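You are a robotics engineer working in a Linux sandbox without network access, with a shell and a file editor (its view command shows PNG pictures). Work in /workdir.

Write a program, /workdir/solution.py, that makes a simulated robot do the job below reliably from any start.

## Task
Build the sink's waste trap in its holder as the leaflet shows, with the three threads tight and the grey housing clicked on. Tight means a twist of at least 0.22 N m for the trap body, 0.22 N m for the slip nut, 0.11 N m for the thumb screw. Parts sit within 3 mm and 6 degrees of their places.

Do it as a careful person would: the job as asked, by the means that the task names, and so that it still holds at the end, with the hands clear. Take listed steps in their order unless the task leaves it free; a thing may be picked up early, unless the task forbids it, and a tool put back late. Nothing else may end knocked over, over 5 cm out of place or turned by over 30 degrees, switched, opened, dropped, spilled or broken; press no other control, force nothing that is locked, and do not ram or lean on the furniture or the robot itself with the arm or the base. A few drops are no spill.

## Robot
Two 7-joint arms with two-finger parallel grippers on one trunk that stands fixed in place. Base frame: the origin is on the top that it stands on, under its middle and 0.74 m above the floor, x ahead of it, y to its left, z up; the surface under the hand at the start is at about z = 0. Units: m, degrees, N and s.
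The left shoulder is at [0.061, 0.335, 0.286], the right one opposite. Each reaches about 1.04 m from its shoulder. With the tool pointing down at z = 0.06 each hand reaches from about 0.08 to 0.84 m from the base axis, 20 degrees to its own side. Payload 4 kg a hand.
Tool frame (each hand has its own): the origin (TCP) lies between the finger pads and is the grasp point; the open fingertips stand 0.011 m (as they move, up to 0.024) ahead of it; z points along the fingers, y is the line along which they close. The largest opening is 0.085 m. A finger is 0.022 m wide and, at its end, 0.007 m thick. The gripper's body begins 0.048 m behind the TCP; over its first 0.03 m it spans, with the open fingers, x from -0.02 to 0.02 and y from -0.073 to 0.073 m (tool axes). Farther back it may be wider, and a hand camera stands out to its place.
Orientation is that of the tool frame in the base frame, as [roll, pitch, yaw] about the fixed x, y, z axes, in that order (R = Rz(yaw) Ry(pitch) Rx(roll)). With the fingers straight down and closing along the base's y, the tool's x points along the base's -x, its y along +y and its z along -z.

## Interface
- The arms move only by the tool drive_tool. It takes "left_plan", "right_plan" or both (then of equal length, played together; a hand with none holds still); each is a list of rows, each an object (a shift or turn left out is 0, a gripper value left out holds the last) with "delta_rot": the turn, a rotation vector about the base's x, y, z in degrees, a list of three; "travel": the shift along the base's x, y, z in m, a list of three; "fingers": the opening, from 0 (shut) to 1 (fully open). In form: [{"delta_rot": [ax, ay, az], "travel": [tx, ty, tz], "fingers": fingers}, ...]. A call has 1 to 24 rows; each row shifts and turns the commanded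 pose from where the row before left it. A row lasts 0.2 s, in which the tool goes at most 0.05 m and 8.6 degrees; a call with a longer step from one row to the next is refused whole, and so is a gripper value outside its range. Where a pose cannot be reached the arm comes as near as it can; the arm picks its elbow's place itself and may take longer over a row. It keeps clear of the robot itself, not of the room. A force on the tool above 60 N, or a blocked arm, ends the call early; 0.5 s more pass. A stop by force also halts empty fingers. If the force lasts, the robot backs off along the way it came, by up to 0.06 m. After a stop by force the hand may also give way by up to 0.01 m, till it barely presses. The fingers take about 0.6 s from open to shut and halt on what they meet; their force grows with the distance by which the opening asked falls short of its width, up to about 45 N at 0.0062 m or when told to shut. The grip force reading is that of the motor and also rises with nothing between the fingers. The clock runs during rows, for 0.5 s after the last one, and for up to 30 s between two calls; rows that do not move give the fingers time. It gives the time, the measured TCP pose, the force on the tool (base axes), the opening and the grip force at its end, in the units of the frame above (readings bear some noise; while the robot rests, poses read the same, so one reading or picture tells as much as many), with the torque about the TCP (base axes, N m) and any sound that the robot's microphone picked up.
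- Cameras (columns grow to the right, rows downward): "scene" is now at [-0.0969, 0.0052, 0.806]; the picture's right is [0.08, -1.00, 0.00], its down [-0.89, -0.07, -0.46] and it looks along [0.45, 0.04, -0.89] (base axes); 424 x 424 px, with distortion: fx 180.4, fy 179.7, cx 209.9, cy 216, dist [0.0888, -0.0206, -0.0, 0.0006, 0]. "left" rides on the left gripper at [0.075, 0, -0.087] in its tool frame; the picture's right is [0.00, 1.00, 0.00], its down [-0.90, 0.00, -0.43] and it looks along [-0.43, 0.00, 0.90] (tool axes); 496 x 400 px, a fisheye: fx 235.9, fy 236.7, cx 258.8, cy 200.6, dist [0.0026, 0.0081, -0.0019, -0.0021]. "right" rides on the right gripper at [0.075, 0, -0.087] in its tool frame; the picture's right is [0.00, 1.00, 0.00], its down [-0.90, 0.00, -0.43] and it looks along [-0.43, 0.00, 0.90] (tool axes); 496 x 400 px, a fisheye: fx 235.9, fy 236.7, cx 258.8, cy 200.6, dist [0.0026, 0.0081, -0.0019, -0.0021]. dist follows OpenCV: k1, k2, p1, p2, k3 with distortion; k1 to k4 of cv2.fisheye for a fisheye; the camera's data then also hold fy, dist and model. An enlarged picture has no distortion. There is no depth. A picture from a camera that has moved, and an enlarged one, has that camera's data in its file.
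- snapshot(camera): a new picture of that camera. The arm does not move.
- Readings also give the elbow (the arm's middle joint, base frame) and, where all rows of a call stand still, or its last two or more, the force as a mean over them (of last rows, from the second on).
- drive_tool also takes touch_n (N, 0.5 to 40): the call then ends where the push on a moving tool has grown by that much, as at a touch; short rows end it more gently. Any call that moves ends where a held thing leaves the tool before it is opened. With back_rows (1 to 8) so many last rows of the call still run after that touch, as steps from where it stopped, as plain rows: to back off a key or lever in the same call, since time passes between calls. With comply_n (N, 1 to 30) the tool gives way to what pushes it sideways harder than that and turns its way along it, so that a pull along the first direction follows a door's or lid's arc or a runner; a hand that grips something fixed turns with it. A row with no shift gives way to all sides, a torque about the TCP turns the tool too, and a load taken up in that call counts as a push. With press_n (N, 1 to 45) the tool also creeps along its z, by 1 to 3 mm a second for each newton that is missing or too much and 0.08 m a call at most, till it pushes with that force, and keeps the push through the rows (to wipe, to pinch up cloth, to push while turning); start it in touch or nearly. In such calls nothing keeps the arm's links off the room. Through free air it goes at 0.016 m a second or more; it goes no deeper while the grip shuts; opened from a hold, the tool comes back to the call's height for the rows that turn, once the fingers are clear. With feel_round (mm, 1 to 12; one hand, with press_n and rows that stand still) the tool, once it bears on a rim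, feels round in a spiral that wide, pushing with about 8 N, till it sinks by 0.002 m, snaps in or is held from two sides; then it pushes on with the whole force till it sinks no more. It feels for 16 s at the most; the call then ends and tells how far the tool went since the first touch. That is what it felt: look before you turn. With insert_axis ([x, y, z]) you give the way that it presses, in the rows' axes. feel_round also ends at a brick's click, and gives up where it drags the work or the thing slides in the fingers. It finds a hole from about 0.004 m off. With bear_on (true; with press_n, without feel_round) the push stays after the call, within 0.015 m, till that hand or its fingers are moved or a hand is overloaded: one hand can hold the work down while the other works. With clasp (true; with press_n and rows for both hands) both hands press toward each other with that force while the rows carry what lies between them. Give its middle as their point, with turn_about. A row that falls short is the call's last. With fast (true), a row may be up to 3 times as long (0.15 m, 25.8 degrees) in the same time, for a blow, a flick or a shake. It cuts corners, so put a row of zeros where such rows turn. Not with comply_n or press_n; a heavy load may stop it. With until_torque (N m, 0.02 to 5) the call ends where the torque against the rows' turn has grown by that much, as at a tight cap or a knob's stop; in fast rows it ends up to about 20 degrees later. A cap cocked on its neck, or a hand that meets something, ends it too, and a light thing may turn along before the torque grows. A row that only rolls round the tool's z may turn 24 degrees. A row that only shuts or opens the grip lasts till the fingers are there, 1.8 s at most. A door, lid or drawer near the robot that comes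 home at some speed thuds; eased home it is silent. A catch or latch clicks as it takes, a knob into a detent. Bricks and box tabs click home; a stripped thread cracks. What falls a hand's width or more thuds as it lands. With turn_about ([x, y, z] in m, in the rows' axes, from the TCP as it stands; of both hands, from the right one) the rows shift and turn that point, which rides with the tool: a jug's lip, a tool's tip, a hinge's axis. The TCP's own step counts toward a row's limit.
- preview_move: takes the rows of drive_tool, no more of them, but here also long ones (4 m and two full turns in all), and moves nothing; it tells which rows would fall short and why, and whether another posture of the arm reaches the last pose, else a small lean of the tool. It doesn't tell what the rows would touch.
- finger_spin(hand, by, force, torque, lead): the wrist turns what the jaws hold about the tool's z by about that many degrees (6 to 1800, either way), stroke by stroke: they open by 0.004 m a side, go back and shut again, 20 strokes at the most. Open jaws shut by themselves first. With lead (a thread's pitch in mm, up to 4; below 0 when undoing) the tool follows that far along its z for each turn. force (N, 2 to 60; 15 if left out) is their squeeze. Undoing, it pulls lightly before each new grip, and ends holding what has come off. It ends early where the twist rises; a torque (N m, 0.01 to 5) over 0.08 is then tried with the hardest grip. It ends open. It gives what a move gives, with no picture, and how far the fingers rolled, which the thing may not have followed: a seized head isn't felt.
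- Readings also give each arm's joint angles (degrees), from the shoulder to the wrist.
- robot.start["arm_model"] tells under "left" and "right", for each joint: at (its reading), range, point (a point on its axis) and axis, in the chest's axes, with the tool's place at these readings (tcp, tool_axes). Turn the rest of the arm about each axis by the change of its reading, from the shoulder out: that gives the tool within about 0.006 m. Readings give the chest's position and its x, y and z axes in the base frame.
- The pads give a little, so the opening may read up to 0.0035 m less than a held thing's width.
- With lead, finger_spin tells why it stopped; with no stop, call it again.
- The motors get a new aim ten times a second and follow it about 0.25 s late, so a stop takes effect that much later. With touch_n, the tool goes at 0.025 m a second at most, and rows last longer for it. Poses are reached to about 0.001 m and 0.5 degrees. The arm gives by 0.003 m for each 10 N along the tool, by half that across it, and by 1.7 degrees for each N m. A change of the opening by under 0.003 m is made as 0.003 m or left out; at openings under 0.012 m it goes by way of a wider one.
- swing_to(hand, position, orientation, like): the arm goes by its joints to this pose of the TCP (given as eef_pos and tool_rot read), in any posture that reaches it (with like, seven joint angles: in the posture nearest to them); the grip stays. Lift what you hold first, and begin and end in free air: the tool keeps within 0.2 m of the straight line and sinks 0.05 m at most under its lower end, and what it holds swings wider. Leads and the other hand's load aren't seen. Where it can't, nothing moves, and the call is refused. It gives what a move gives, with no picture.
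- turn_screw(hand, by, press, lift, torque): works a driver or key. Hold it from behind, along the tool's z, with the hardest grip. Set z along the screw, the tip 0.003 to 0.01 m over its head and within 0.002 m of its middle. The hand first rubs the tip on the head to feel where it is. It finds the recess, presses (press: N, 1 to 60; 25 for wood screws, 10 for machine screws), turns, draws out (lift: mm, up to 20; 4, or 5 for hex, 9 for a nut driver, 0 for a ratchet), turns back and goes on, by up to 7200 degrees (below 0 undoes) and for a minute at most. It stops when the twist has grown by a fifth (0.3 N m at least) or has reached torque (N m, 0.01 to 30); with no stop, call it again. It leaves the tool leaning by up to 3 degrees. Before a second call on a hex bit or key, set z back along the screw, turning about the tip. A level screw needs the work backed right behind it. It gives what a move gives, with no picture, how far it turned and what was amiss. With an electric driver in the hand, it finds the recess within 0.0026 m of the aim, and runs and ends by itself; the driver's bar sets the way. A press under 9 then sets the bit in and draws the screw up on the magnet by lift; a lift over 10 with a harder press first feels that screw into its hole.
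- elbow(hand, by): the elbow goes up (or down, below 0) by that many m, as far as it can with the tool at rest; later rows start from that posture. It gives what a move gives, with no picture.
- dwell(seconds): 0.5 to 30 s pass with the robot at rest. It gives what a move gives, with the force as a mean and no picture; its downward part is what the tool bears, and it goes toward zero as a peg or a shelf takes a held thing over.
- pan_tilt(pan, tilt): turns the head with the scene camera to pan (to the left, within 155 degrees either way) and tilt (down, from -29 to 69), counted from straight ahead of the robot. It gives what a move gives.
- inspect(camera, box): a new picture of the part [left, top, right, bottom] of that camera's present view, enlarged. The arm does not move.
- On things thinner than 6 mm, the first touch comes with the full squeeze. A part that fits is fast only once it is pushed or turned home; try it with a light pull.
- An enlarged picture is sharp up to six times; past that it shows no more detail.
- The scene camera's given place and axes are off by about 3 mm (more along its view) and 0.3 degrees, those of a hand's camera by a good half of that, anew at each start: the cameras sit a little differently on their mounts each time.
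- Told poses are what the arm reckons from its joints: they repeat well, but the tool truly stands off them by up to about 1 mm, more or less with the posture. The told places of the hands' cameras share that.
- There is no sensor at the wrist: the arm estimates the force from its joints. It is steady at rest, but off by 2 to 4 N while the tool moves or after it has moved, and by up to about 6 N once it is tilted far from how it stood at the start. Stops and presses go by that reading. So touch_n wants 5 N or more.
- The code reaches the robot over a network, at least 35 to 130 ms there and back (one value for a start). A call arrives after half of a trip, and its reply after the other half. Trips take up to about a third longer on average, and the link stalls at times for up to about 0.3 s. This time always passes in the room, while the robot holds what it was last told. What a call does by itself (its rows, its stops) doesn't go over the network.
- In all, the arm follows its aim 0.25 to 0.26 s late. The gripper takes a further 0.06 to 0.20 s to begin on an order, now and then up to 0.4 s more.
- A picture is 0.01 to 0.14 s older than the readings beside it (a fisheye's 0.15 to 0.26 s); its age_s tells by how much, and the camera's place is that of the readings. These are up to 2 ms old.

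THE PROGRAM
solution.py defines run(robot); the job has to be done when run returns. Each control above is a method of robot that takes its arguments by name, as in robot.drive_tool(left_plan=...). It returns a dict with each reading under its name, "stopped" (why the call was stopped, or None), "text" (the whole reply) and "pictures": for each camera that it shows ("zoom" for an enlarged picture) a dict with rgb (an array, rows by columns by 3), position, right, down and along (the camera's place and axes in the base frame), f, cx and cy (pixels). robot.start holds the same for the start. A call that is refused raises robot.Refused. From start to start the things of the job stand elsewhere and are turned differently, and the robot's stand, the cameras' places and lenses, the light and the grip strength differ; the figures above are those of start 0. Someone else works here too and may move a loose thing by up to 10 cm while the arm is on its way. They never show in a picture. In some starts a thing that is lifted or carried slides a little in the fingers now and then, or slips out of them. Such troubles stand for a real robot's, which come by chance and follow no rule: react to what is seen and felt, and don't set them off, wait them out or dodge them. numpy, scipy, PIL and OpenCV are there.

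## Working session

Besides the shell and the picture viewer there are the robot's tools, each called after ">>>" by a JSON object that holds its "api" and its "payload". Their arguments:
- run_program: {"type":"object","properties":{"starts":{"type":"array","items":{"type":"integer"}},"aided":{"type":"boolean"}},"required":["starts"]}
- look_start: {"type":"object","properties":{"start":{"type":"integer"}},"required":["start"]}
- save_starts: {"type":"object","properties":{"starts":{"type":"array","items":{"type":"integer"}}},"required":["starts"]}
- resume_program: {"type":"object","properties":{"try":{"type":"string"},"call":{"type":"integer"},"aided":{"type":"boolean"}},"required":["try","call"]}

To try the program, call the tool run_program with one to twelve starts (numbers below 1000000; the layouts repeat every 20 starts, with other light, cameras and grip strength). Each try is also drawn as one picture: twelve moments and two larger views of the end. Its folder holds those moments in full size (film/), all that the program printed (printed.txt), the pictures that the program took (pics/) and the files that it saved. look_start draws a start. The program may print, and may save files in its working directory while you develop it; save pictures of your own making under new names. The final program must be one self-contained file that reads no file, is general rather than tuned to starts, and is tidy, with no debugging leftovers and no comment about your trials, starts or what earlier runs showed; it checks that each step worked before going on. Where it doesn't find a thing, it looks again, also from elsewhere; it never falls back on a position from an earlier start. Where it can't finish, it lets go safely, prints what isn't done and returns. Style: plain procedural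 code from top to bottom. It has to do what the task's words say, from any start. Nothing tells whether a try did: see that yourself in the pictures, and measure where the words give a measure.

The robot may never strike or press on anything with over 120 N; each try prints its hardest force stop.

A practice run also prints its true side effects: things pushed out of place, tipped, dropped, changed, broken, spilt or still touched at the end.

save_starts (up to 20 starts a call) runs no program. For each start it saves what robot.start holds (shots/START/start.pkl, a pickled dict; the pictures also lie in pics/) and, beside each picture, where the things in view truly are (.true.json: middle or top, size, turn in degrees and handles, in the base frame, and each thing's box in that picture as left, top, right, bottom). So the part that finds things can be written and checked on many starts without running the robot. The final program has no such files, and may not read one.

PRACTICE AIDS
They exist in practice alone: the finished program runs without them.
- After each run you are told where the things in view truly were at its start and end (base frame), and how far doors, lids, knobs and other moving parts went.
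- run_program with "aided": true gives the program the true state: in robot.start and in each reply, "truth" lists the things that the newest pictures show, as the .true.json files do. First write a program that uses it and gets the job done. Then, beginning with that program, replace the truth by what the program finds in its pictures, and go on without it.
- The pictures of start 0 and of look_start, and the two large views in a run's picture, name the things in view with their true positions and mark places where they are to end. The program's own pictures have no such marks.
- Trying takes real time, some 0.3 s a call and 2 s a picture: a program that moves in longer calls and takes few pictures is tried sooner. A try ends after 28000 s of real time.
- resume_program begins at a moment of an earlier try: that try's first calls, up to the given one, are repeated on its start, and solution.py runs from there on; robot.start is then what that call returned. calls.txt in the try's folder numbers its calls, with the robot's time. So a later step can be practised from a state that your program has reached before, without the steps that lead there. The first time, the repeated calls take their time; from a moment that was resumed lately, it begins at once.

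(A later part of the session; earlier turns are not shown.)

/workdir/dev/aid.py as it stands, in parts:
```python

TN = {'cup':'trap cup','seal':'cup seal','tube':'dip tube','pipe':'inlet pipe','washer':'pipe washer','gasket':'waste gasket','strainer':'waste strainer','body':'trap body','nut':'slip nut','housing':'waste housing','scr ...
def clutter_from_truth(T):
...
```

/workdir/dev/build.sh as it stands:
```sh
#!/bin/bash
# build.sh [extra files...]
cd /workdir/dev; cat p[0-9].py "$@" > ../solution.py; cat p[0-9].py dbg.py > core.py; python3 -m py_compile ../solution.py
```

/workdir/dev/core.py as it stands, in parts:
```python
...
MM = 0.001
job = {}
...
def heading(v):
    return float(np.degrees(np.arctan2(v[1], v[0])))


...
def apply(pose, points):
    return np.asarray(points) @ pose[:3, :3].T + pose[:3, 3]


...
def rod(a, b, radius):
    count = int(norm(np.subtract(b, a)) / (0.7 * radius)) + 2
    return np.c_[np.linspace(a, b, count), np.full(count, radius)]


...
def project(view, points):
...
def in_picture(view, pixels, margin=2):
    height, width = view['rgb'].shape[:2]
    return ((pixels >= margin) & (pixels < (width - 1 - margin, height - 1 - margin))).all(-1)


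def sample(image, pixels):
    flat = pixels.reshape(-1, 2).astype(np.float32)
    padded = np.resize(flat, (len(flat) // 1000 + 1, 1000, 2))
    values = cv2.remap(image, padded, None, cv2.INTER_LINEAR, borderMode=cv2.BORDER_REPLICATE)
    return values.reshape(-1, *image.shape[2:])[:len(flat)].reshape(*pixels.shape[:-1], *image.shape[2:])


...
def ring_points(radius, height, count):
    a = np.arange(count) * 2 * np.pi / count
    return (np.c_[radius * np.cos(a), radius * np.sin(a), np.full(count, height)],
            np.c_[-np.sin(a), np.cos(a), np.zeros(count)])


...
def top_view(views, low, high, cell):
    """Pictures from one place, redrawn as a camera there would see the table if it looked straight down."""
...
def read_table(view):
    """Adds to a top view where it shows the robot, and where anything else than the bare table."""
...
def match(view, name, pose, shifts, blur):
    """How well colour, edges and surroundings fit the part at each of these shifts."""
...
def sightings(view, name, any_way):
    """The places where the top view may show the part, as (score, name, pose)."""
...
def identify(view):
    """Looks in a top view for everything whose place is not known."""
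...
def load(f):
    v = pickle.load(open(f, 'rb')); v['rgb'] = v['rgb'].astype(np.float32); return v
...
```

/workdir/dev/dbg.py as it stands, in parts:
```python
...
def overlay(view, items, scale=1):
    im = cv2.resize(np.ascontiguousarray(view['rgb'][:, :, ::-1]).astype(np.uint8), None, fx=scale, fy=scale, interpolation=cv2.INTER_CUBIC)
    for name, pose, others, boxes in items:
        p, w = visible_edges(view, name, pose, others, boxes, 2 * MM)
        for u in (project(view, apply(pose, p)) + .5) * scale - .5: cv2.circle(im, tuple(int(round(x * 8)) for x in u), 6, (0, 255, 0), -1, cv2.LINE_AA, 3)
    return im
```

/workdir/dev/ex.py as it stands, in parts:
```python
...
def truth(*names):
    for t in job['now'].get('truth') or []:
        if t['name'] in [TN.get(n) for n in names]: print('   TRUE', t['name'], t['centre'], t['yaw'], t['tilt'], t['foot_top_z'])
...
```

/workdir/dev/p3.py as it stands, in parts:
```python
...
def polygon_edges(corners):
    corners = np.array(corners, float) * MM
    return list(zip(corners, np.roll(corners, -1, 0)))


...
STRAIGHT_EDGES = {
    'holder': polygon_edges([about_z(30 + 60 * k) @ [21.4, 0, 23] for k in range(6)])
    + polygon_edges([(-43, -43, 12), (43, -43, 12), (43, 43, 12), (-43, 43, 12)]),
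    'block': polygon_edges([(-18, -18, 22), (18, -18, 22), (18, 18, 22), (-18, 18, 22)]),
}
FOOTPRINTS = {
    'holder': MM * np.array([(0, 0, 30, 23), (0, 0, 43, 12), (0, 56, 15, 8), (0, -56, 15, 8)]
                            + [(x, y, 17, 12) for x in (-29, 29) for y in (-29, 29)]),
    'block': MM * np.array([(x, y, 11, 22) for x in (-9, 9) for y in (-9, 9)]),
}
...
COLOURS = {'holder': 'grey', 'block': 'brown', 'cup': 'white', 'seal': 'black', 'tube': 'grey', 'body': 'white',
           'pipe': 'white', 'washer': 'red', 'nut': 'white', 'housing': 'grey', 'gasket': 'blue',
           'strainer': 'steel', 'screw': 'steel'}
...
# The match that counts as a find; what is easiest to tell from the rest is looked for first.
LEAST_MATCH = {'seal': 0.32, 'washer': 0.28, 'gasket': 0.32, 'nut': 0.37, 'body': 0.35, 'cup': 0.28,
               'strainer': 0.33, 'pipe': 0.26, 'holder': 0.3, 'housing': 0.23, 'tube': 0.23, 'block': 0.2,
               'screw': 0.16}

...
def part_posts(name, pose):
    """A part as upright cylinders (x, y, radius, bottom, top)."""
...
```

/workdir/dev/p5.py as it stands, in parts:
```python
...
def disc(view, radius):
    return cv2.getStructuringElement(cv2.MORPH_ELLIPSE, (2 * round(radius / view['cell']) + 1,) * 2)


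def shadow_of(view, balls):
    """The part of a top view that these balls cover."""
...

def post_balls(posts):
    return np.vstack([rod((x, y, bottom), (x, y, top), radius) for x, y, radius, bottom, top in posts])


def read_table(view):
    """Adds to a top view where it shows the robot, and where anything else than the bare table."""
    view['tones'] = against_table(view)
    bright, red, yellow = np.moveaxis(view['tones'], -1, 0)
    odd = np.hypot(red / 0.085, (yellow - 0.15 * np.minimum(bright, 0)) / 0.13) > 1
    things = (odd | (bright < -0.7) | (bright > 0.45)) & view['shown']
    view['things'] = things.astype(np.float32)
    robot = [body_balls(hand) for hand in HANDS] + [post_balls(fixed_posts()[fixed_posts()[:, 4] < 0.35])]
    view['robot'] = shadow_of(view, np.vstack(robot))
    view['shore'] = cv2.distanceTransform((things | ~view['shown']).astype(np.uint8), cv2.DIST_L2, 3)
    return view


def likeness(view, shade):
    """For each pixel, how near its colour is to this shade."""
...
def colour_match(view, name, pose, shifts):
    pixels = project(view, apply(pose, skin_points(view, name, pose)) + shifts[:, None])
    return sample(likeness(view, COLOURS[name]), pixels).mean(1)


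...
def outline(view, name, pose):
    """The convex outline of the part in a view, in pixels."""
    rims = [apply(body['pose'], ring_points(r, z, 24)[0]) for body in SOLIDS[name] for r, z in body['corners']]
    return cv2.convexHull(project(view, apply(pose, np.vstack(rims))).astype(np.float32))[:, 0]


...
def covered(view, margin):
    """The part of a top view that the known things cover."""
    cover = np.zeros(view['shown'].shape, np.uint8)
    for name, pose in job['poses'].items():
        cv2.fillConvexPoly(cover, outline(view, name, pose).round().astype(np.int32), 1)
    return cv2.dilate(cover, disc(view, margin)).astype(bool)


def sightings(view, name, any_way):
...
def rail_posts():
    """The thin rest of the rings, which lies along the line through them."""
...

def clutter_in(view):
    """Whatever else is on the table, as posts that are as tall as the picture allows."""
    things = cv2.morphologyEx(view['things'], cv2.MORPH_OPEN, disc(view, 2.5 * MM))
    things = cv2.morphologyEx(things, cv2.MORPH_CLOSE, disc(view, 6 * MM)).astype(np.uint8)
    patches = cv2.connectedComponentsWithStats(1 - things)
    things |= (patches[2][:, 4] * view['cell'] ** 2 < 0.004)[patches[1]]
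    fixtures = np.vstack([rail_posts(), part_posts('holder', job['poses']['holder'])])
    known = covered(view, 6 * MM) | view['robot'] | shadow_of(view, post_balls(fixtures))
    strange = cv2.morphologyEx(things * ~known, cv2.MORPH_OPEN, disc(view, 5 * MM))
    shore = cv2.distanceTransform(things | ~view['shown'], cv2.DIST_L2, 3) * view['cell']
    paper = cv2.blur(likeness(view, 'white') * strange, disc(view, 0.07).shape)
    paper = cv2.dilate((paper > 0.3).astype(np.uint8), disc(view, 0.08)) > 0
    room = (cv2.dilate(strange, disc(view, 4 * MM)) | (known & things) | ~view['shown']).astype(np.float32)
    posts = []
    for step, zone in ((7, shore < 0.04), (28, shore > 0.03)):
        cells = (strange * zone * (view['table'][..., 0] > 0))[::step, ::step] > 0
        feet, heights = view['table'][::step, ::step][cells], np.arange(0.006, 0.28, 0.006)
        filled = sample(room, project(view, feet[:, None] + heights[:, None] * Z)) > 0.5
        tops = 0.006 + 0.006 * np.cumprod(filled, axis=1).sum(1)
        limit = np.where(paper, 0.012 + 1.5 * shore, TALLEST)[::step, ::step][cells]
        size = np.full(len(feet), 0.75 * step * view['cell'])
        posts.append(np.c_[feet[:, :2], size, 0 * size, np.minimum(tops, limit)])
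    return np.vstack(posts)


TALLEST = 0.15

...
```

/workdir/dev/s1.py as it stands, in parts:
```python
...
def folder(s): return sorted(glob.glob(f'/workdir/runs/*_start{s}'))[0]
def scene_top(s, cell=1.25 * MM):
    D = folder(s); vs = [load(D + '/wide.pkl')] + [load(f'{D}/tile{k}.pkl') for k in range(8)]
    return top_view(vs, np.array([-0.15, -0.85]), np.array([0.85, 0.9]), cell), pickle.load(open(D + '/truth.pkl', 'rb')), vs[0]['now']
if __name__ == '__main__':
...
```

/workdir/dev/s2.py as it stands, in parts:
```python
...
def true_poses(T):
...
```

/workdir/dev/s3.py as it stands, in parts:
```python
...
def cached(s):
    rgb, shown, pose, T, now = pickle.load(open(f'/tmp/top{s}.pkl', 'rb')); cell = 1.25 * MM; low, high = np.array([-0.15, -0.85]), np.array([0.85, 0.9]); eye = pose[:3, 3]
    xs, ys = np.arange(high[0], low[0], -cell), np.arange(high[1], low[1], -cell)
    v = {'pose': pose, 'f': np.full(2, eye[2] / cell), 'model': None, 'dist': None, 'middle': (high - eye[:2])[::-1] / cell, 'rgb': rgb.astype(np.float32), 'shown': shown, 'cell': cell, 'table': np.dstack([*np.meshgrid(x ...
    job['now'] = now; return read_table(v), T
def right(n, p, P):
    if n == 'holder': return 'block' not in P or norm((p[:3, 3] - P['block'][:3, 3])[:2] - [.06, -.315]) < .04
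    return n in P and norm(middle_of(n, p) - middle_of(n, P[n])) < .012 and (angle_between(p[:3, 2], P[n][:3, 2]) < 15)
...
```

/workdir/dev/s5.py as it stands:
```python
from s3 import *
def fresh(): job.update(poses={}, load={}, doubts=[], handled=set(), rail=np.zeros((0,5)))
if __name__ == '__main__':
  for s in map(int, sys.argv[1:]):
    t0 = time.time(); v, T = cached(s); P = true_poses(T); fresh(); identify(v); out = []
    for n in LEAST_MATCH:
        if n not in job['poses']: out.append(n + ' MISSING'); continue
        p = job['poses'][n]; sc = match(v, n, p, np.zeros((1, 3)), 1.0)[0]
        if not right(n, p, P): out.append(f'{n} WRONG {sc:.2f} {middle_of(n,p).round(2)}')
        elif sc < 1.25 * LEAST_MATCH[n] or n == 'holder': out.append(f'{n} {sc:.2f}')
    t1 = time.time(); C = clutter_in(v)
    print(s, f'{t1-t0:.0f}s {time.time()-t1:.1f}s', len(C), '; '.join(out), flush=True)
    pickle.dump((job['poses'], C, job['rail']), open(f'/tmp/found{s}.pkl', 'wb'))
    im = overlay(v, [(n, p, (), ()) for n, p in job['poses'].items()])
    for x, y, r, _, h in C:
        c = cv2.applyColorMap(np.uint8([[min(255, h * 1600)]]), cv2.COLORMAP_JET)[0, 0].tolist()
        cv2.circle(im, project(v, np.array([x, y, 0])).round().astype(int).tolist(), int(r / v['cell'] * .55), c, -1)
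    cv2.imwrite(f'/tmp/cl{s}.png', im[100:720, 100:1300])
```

View /tmp/m.png

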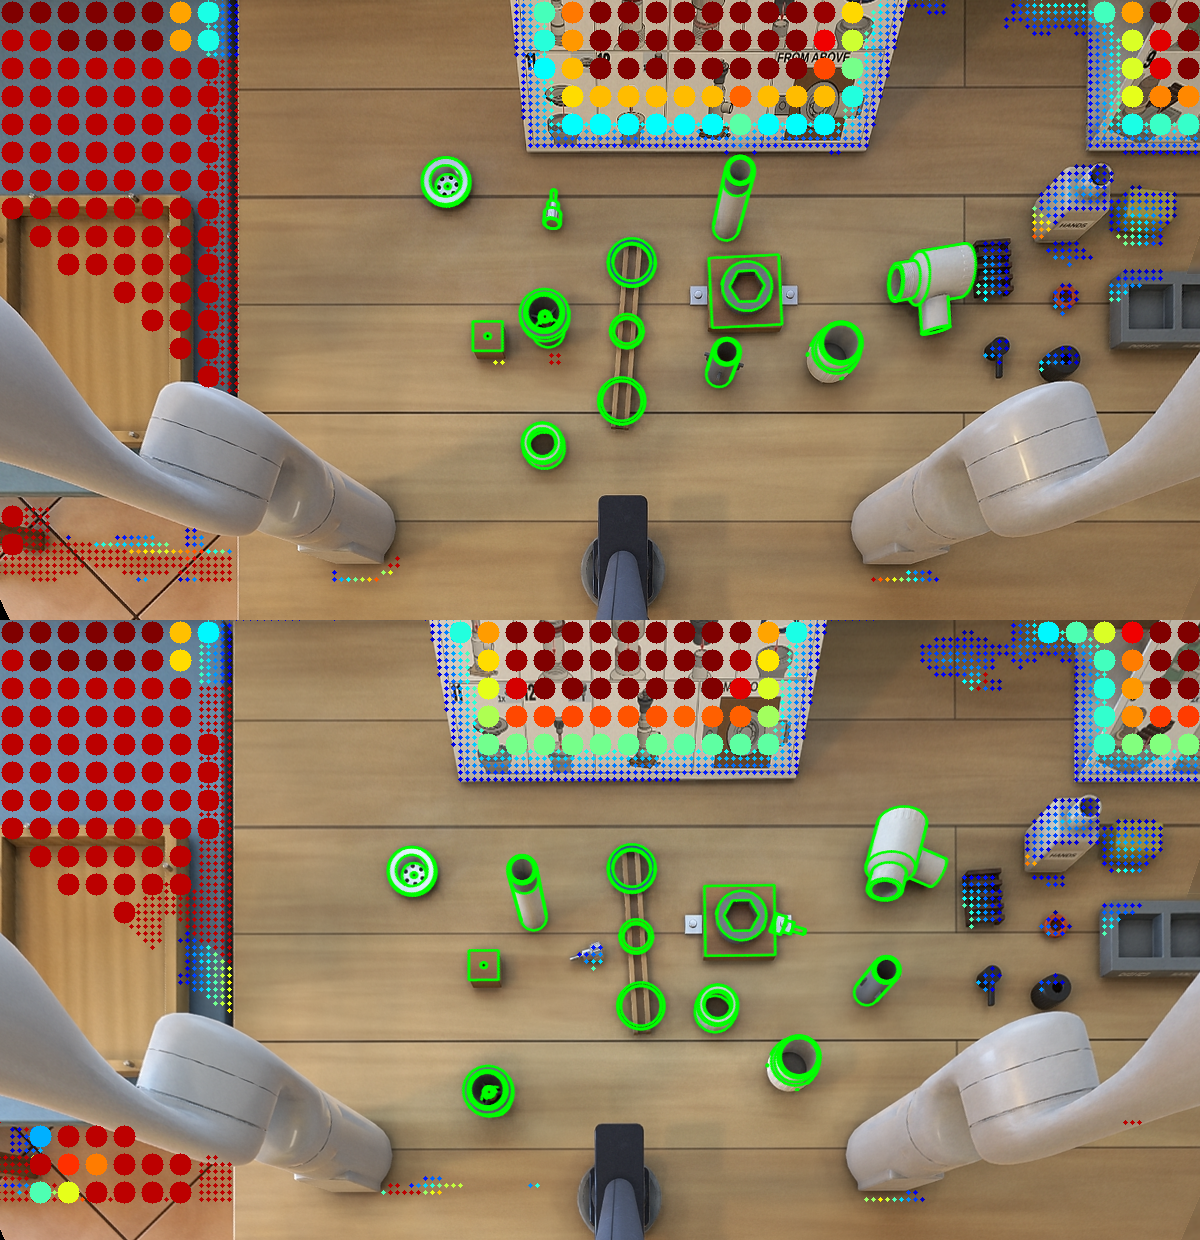

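```bash
cd /workdir/dev; cat > s4.py <<'E'
from s5 import *
for s in (116,112,100):
    D = folder(s); vs = [load(f'{D}/tile{k}.pkl') for k in range(8)]
    tops=[top_view([v], np.array([-0.15, -0.85]), np.array([0.85, 0.9]), 1.25*MM) for v in vs]
    print(s,[ (round(v['f'][0]), v['rgb'].shape[0]) for v in vs], [v['pose'][:3,3].round(4).tolist() for v in vs[::3]])
    for a,b in ((1,2),(5,6),(1,5),(2,6),(0,1),(4,5)):
        m=cv2.erode((tops[a]['shown']&tops[b]['shown']).astype(np.uint8),np.ones((9,9)))
        if m.sum()<500: print(a,b,'none'); continue
        g=[cv2.cvtColor(tops[k]['rgb'],cv2.COLOR_RGB2GRAY) for k in (a,b)]; g=[(x-cv2.GaussianBlur(x,(0,0),4))*m for x in g]
        sh,r=cv2.phaseCorrelate(g[0],g[1]); print('  ',a,b,m.sum(),np.round(np.array(sh)*1.25,1),round(r,2))
for s in (106,102,112,116,107):
    v,T=cached(s); P=true_poses(T); fresh(); S=sightings(v,'holder',False); print(s,[(round(x[0],2),right('holder',x[2],P), round(heading(x[2][:3,0]))) for x in S])
E
OMP_NUM_THREADS=1 python3 s4.py
```

```text
116 [(620, 424), (735, 424), (704, 424), (567, 424), (798, 424), (930, 424), (889, 424), (746, 424)] [[-0.0968, 0.0, 0.806], [-0.0968, 0.0, 0.806], [-0.0968, 0.0, 0.806]]
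   1 2 16038 [ 0.1 -0.1] 0.78
   5 6 17929 [-0.2  0.2] 0.88
   1 5 24816 [ 0.1 -0.1] 0.9
   2 6 30068 [0.1 0.3] 0.86
   0 1 34982 [-0.1  0. ] 0.88
   4 5 34224 [0.3 0.1] 0.82
112 [(617, 424), (737, 424), (702, 424), (571, 424), (806, 424), (941, 424), (896, 424), (741, 424)] [[-0.0968, 0.0, 0.8059], [-0.0968, 0.0, 0.8059], [-0.0968, 0.0, 0.8059]]
   1 2 16883 [-0.  -0.1] 0.86
   5 6 16712 [-0.1 -0.1] 0.9
   1 5 24252 [0.1 0.1] 0.87
   2 6 29805 [0. 0.] 0.88
   0 1 34732 [0.1 0.1] 0.92
   4 5 32097 [-0.   0.1] 0.84
100 [(615, 424), (738, 424), (710, 424), (565, 424), (810, 424), (932, 424), (895, 424), (742, 424)] [[-0.0968, 0.0, 0.806], [-0.0968, 0.0, 0.806], [-0.0968, 0.0, 0.806]]
   1 2 14934 [-0.1  0.1] 0.89
   5 6 17050 [0. 0.] 0.9
   1 5 24800 [-0.   0.1] 0.89
   2 6 29270 [0.2 0.1] 0.93
   0 1 35305 [0.1 0.1] 0.85
   4 5 32810 [0.1 0.1] 0.86
106 [(np.float64(0.24), False, -4), (np.float64(0.23), False, 29), (np.float64(0.24), True, 5), (np.float64(0.21), False, 36), (np.float64(0.21), False, 1), (np.float64(0.2), True, -16)]
102 [(np.float64(0.28), False, 0), (np.float64(0.35), True, 1), (np.float64(0.24), False, 34), (np.float64(0.19), True, 28), (np.float64(0.17), False, 0), (np.float64(0.15), False, 0)]
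112 [(np.float64(0.34), True, -1), (np.float64(0.28), False, -8), (np.float64(0.24), False, 26), (np.float64(0.28), True, 11), (np.float64(0.17), False, 0), (np.float64(0.19), False, -31)]
116 [(np.float64(0.44), True, 1), (np.float64(0.32), False, -2), (np.float64(0.3), False, 39), (np.float64(0.32), True, 15), (np.float64(0.23), True, -12), (np.float64(0.19), True, 8)]
107 [(np.float64(0.44), True, 0), (np.float64(0.35), False, -10), (np.float64(0.34), False, 17), (np.float64(0.29), True, 22), (np.float64(0.24), False, 0), (np.float64(0.24), False, 0)]
```

```bash
cd /workdir/runs/037_start116; ls . pics | head -60; python3 - <<'E'
import sys; sys.path.insert(0,'/workdir/dev')
from s5 import *
E
cd /workdir/dev; cat > s4.py <<'E'
from s5 import *
rows=[]
for s in (116,112,119,111):
    D = folder(s); T=pickle.load(open(D+'/truth.pkl','rb')); c=np.array(T['thumb screw']['centre']); row=[]
    for f in ['wide']+[f'tile{k}' for k in range(8)]+['handz0','handz1']:
        v=load(f'{D}/{f}.pkl')
        if in_picture(v,project(v,c),10):
            t=top_view([v],c[:2]-.05,c[:2]+.05,.0005); im=t['rgb'][:200,:200,::-1].astype(np.uint8).copy(); cv2.putText(im,f"{f} t{v['now']['t']}",(3,14),0,.45,(0,255,0)); row.append(im)
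    row+= [np.zeros((200,200,3),np.uint8)]*6; rows.append(np.hstack(row[:6]))
cv2.imwrite('/tmp/m.png',np.vstack(rows))
E
OMP_NUM_THREADS=1 python3 s4.py
```

```text
.:
calls.txt
film
film.png
hand0.pkl
hand1.pkl
handz0.pkl
handz1.pkl
pics
printed.txt
solution.py
tile0.pkl
tile1.pkl
tile2.pkl
tile3.pkl
tile4.pkl
tile5.pkl
tile6.pkl
tile7.pkl
truth.pkl
wide.pkl

pics:
000_left.json
000_left.png
000_right.json
000_right.png
000_scene.json
000_scene.png
007_scene.json
007_scene.png
008_zoom.json
008_zoom.png
009_zoom.json
009_zoom.png
010_zoom.json
010_zoom.png
011_zoom.json
011_zoom.png
012_zoom.json
012_zoom.png
013_zoom.json
013_zoom.png
014_zoom.json
014_zoom.png
015_zoom.json
015_zoom.png
019_left.json
019_left.png
020_zoom.json
020_zoom.png
026_left.json
026_left.png
027_zoom.json
027_zoom.pngTraceback (most recent call last):
  File "<stdin>", line 2, in <module>
  File "/workdir/dev/s5.py", line 1, in <module>
    from s3 import *
  File "/workdir/dev/s3.py", line 1, in <module>
    from s2 import *
  File "/workdir/dev/s2.py", line 2, in <module>
    exec(open('aid.py').read())
         ~~~~^^^^^^^^^^
FileNotFoundError: [Errno 2] No such file or directory: 'aid.py'
```

View /tmp/m.png

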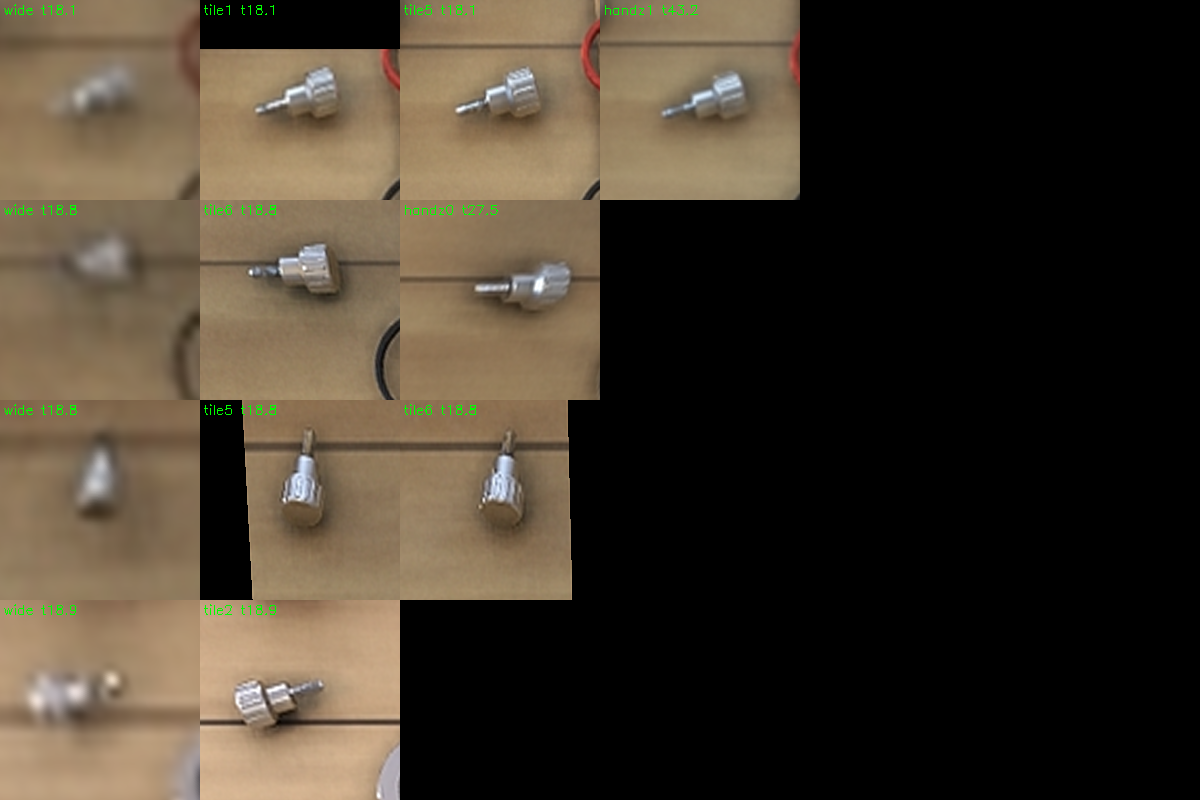

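```bash
cd /workdir/dev; cat > s4.py <<'E'
from s5 import *
for s in range(100,120):
    T=pickle.load(open(folder(s)+'/truth.pkl','rb')); t=T['thumb screw']; b=T['trap body']; print(s,t['tilt'],t['foot_top_z'],t['centre'][2],'|',b['tilt'],b['foot_top_z'],b['centre'][2])
E
OMP_NUM_THREADS=1 python3 s4.py
```

```text
100 90 [0.0, 0.02] 0.01 | 90 [-0.012, 0.062] 0.025
101 90 [0.0, 0.02] 0.01 | 90 [-0.012, 0.062] 0.025
102 90 [0.0, 0.02] 0.01 | 90 [-0.012, 0.062] 0.025
103 90 [0.0, 0.02] 0.01 | 90 [-0.012, 0.062] 0.025
104 90 [0.0, 0.02] 0.01 | 90 [-0.008, 0.06] 0.026
105 90 [0.0, 0.02] 0.01 | 90 [-0.012, 0.062] 0.025
106 90 [0.0, 0.02] 0.01 | 90 [0.0, 0.056] 0.028
107 90 [0.0, 0.02] 0.01 | 90 [-0.012, 0.062] 0.025
108 90 [0.0, 0.02] 0.01 | 90 [-0.012, 0.062] 0.025
109 90 [0.0, 0.02] 0.01 | 90 [0.0, 0.056] 0.028
110 90 [0.0, 0.02] 0.01 | 90 [-0.012, 0.062] 0.025
111 90 [0.0, 0.02] 0.01 | 90 [-0.012, 0.062] 0.025
112 90 [0.0, 0.02] 0.01 | 90 [-0.012, 0.062] 0.025
113 90 [0.0, 0.02] 0.01 | 90 [-0.012, 0.062] 0.025
114 90 [0.0, 0.02] 0.01 | 90 [-0.012, 0.062] 0.025
115 90 [0.0, 0.02] 0.01 | 90 [-0.012, 0.062] 0.025
116 90 [0.0, 0.02] 0.01 | 90 [-0.012, 0.062] 0.025
117 90 [0.0, 0.02] 0.01 | 90 [-0.012, 0.062] 0.025
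118 90 [0.0, 0.02] 0.01 | 90 [-0.012, 0.062] 0.025
119 90 [0.0, 0.02] 0.01 | 90 [-0.012, 0.062] 0.025
```

```bash
cd /workdir/dev; python3 - <<'E'
s=open('p3.py').read()
s=s.replace("""range(6)])
    + polygon_edges([(-43, -43, 12), (43, -43, 12), (43, 43, 12), (-43, 43, 12)]),
""","""range(6)]),
""")
s=s.replace("'holder': 0.3,","'holder': 0.25,")
open('p3.py','w').write(s)
s=open('p5.py').read()
s=s.replace('''    return sample(likeness(view, COLOURS[name]), pixels).mean(1)
''','''    colour = sample(likeness(view, COLOURS[name]), pixels).mean(1)
    if name == 'holder':
        pixels = project(view, apply(pose, ring_points(0.039, 0.012, 24)[0]) + shifts[:, None])
        colour *= np.minimum(3 * sample(likeness(view, 'brown'), pixels).mean(1), 1)
    return colour
''')
s=s.replace('''        cv2.fillConvexPoly(cover, outline(view, name, pose).round().astype(np.int32), 1)
''','''        cv2.fillConvexPoly(cover, outline(view, name, pose).round().astype(np.int32), 1)
        if name in FOOTPRINTS:
            cover |= shadow_of(view, post_balls(part_posts(name, pose)))
''')
s=s.replace('''    odd = np.hypot(red / 0.085, (yellow - 0.15 * np.minimum(bright, 0)) / 0.13) > 1
    things = (odd | (bright < -0.7) | (bright > 0.45)) & view['shown']
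''','''    hue = np.hypot(red / 0.085, (yellow - 0.15 * np.minimum(bright, 0)) / 0.13)
    view['oddness'] = np.max([hue, bright / -0.7, bright / 0.45], 0) * view['shown']
    things = view['oddness'] > 1
''')
a=s.index('def clutter_in'); b=s.index('TALLEST = 0.15')
s=s[:a]+'''def strange_things(view):
    """Where a top view shows any thing, and where one that is neither known nor a mere shadow."""
    things = cv2.morphologyEx(view['things'], cv2.MORPH_OPEN, disc(view, 2.5 * MM))
    things = cv2.morphologyEx(things, cv2.MORPH_CLOSE, disc(view, 6 * MM)).astype(np.uint8)
    _, holes, sizes, _ = cv2.connectedComponentsWithStats(1 - things)
    things |= (sizes[:, cv2.CC_STAT_AREA] * view['cell'] ** 2 < 0.004)[holes]
    known = covered(view, 6 * MM) | view['robot'] | shadow_of(view, post_balls(rail_posts()))
    patches = ndimage.label(cv2.morphologyEx(things * ~known, cv2.MORPH_OPEN, disc(view, 5 * MM)))[0]
    plain = cv2.erode((view['oddness'] > 1.45).astype(np.uint8), disc(view, 2.5 * MM))
    return things, np.isin(patches, np.setdiff1d(patches[plain > 0], 0)).astype(np.uint8)


def clutter_in(view):
    """Whatever else is on the table, as posts that are as tall as the picture allows.

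    A large white sheet is a leaflet on its stand, which slopes away from its near edge.
    """
    things, strange = strange_things(view)
    large = cv2.morphologyEx(strange * (likeness(view, 'blue') < 0.1), cv2.MORPH_OPEN, disc(view, 0.05))
    leaflet = cv2.dilate(large, disc(view, 0.025)) > 0
    x = view['table'][..., 0]
    near_edge = np.maximum.accumulate(np.where(strange, -1, x)[::-1], 0)[::-1]
    tallest = np.where(leaflet, 0.005 + 1.6 * (x - near_edge), TALLEST)
    room = (cv2.dilate(things, disc(view, 4 * MM)) | ~view['shown']).astype(np.float32)
    inland = cv2.distanceTransform(strange, cv2.DIST_L2, 3) * view['cell']
    posts = []
    for step, zone in ((7, inland < 0.04), (28, inland > 0.03)):
        cells = (strange * zone * (x > 0) * (x < 0.75))[::step, ::step] > 0
        feet, heights = view['table'][::step, ::step][cells], np.arange(0.006, 0.28, 0.006)
        filled = sample(room, project(view, feet[:, None] + heights[:, None] * Z)) > 0.5
        tops = np.minimum(0.006 + 0.006 * np.cumprod(filled, axis=1).sum(1), tallest[::step, ::step][cells])
        size = np.full(len(feet), 0.75 * step * view['cell'])
        posts.append(np.c_[feet[:, :2], size, 0 * size, tops])
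    return np.vstack(posts)


'''+s[b:]
s=s.replace("def post_balls(posts):\n    return np.vstack([rod(","def post_balls(posts):\n    return np.vstack([np.zeros((0, 4))] + [rod(")
open('p5.py','w').write(s)
E
./build.sh dbg.py e28.py; export OMP_NUM_THREADS=1; python3 s5.py $(seq 100 109) > /tmp/a.txt 2>&1 & python3 s5.py $(seq 110 119) > /tmp/b.txt 2>&1; wait; cat /tmp/a.txt /tmp/b.txt; python3 -c "
import cv2,numpy as np
ims=[cv2.resize(cv2.imread(f'/tmp/cl{s}.png'),None,fx=.55,fy=.55,interpolation=cv2.INTER_AREA) for s in (119,116,101,105,107,118,112,113)]
cv2.imwrite('/tmp/m.png',np.vstack([np.hstack(ims[i:i+2]) for i in range(0,8,2)]))"
```

```text
100 20s 0.3s 1887 holder 0.58
101 23s 0.3s 2112 nut MISSING; holder 0.57
102 24s 0.3s 2271 strainer 0.40; holder 0.38; tube 0.27
103 25s 0.3s 2226 holder 0.54; screw 0.20
104 28s 0.3s 2272 holder 0.53
105 31s 0.3s 2176 pipe MISSING; holder 0.54
106 24s 0.3s 1952 body 0.42; holder 0.32
107 25s 0.3s 2159 strainer WRONG 0.34 [0.35 0.15 0.01]; holder WRONG 0.31 [0.18 0.3  0.01]; housing MISSING
108 21s 0.3s 2352 holder 0.55
109 20s 0.3s 2372 nut 0.45; body 0.43; pipe MISSING; holder 0.45; screw MISSING
110 25s 0.3s 2250 holder 0.53
111 24s 0.3s 2113 holder 0.53
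112 26s 0.3s 2156 cup MISSING; holder 0.46
113 25s 0.4s 2124 holder 0.60
114 20s 0.3s 2355 cup 0.32; holder 0.48
115 24s 0.3s 2162 holder 0.51
116 20s 0.3s 2207 holder 0.56
117 20s 0.3s 2120 holder 0.56
118 30s 0.3s 2179 holder 0.61; housing 0.27; block 0.24
119 20s 0.3s 2039 strainer 0.40; holder 0.49
```

View /tmp/m.png

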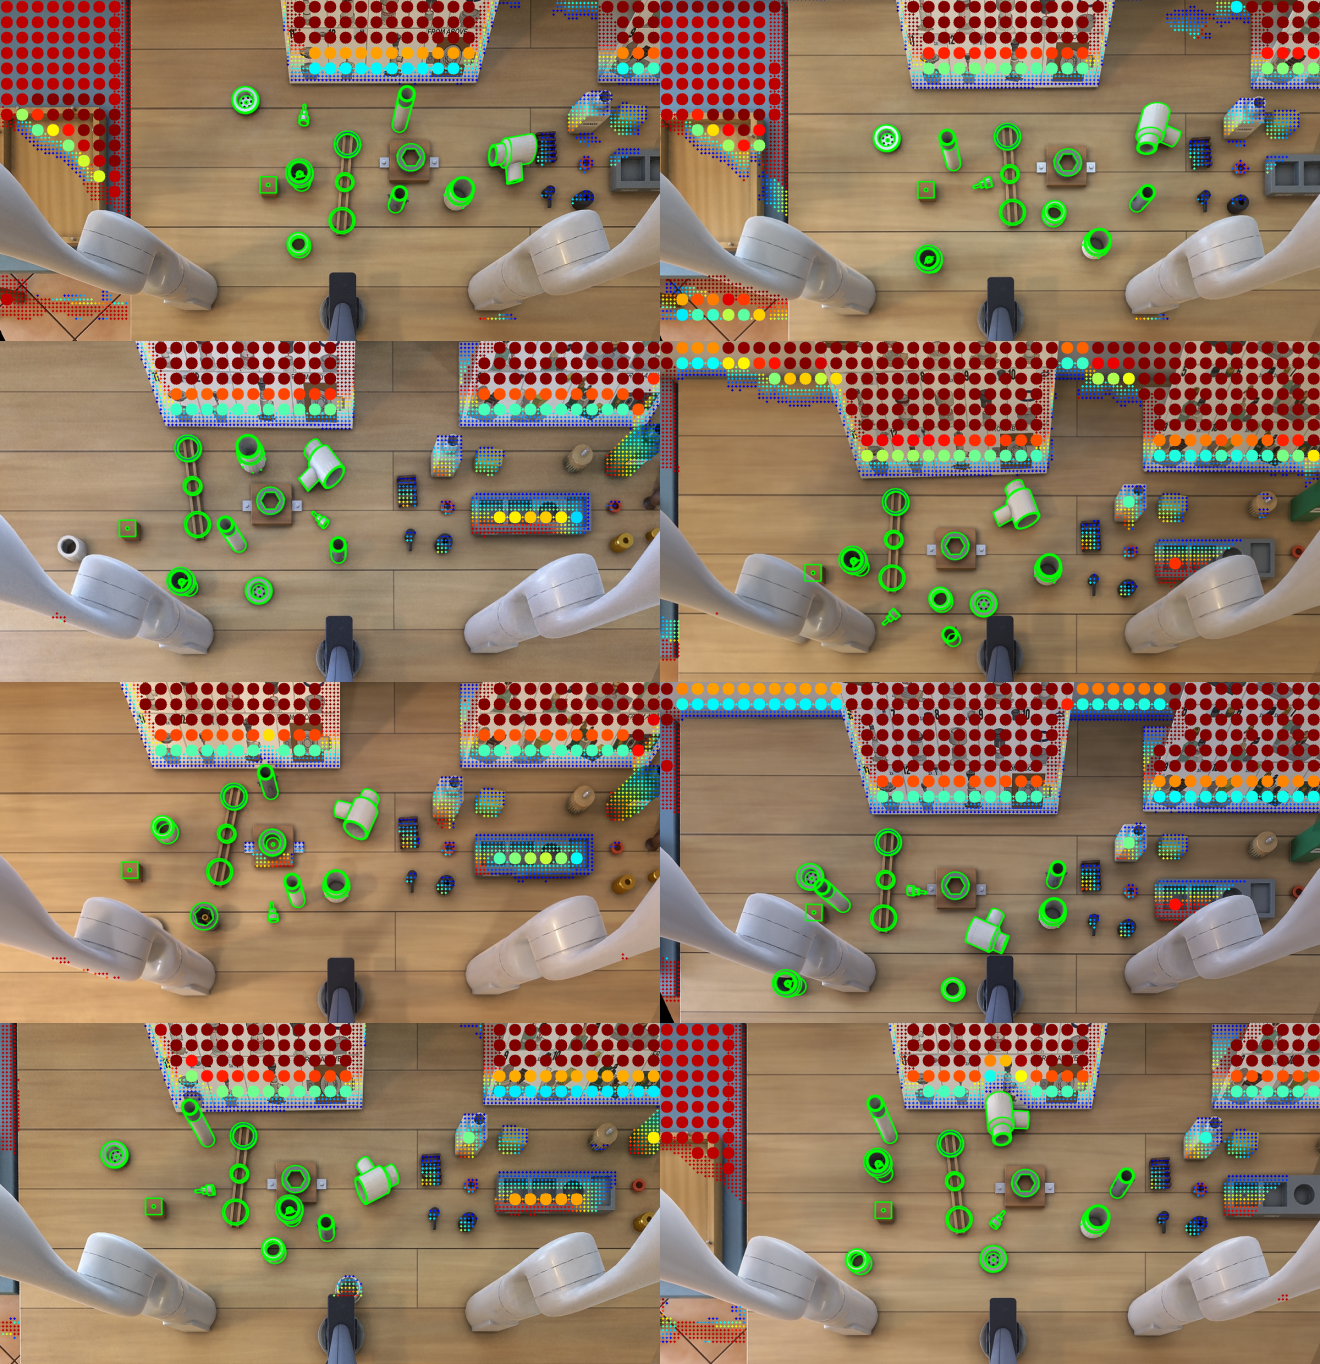

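```bash
cd /workdir/dev; python3 - <<'E'
s=open('p3.py').read()
a=s.index('LEAST_MATCH = {'); b=s.index('}',a)+1
s=s[:a]+"""LEAST_MATCH = {'seal': 0.32, 'washer': 0.28, 'gasket': 0.32, 'nut': 0.37, 'body': 0.35, 'cup': 0.28,
               'holder': 0.25, 'pipe': 0.26, 'housing': 0.25, 'strainer': 0.36, 'tube': 0.23, 'block': 0.2,
               'screw': 0.16}"""+s[b:]
open('p3.py','w').write(s)
E
cat > s6.py <<'E'
from s5 import *
for s in map(int, sys.argv[1:]):
    v, T = cached(s); P = true_poses(T); D = folder(s); ims = []
    for k, spot in enumerate([(0.14, 0.55), (0.2, 0.02)]):
        t0 = time.time(); fresh()
        vs = [load(f'{D}/hand{k}.pkl'), load(f'{D}/handz{k}.pkl')]; job['now'] = vs[0]['now']
        v = read_table(top_view(vs, np.array(spot) - .33, np.array(spot) + .33, 1.25 * MM)); identify(v); out = []
        for n, p in job['poses'].items():
            sc = match(v, n, p, np.zeros((1, 3)), 1.0)[0]; out.append(f'{n} {sc:.2f}' + ('' if right(n, p, P) else ' WRONG'))
        print(s, k, f'{time.time()-t0:.0f}s', '; '.join(out), flush=True)
        im = overlay(v, [(n, p, (), ()) for n, p in job['poses'].items()]); im[v['robot']] = im[v['robot']] // 2 + np.uint8([0, 0, 80]); ims.append(cv2.resize(im, (340, 340), interpolation=cv2.INTER_AREA))
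    cv2.imwrite(f'/tmp/h{s}.png', np.hstack(ims))
E
./build.sh dbg.py e28.py; export OMP_NUM_THREADS=1; python3 s6.py 101 105 107 > /tmp/a.txt 2>&1 & python3 s6.py 109 112 118 > /tmp/b.txt 2>&1; wait; cat /tmp/a.txt /tmp/b.txt; python3 -c "
import cv2,numpy as np
ims=[cv2.imread(f'/tmp/h{s}.png') for s in (101,105,107,109,112,118)]
cv2.imwrite('/tmp/m.png',np.vstack([np.hstack(ims[i:i+2]) for i in range(0,6,2)]))"
```

```text
101 0 4s seal 0.67; washer 0.39; nut 0.77; housing 0.57; block 0.47; screw 0.17 WRONG
101 1 8s seal 0.34; body 0.54; cup 0.38 WRONG; holder 0.61; pipe 0.45; tube 0.46; screw 0.28
105 0 5s seal 0.33; gasket 0.38; pipe 0.59; housing 0.42; block 0.48
105 1 10s seal 0.58; washer 0.53; gasket 0.63; nut 0.66; body 0.54; cup 0.46; holder 0.57; strainer 0.60; tube 0.42; screw 0.25
107 0 5s seal 0.47; nut 0.58; housing 0.34; strainer 0.49; block 0.40
107 1 6s seal 0.47; washer 0.30; body 0.56; cup 0.41; holder 0.55; pipe 0.48; housing 0.31; tube 0.25; screw 0.27
109 0 4s nut 0.45; pipe 0.54; housing 0.26; block 0.38
109 1 6s seal 0.66; washer 0.61; gasket 0.69; nut 0.55; body 0.44; cup 0.53; holder 0.60; housing 0.38; strainer 0.57; tube 0.41; block 0.41; screw 0.22
112 0 3s strainer 0.51; block 0.51; screw 0.31
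112 1 8s seal 0.62; washer 0.38; gasket 0.36; nut 0.74; body 0.66; cup 0.35; holder 0.52; pipe 0.27 WRONG; housing 0.48; tube 0.53; screw 0.23
118 0 6s seal 0.48; washer 0.42; gasket 0.47; pipe 0.60; housing 0.54; strainer 0.63; block 0.51; screw 0.17 WRONG
118 1 11s seal 0.51; washer 0.40; gasket 0.62; nut 0.54; body 0.59; cup 0.46; holder 0.65; tube 0.39; screw 0.26
```

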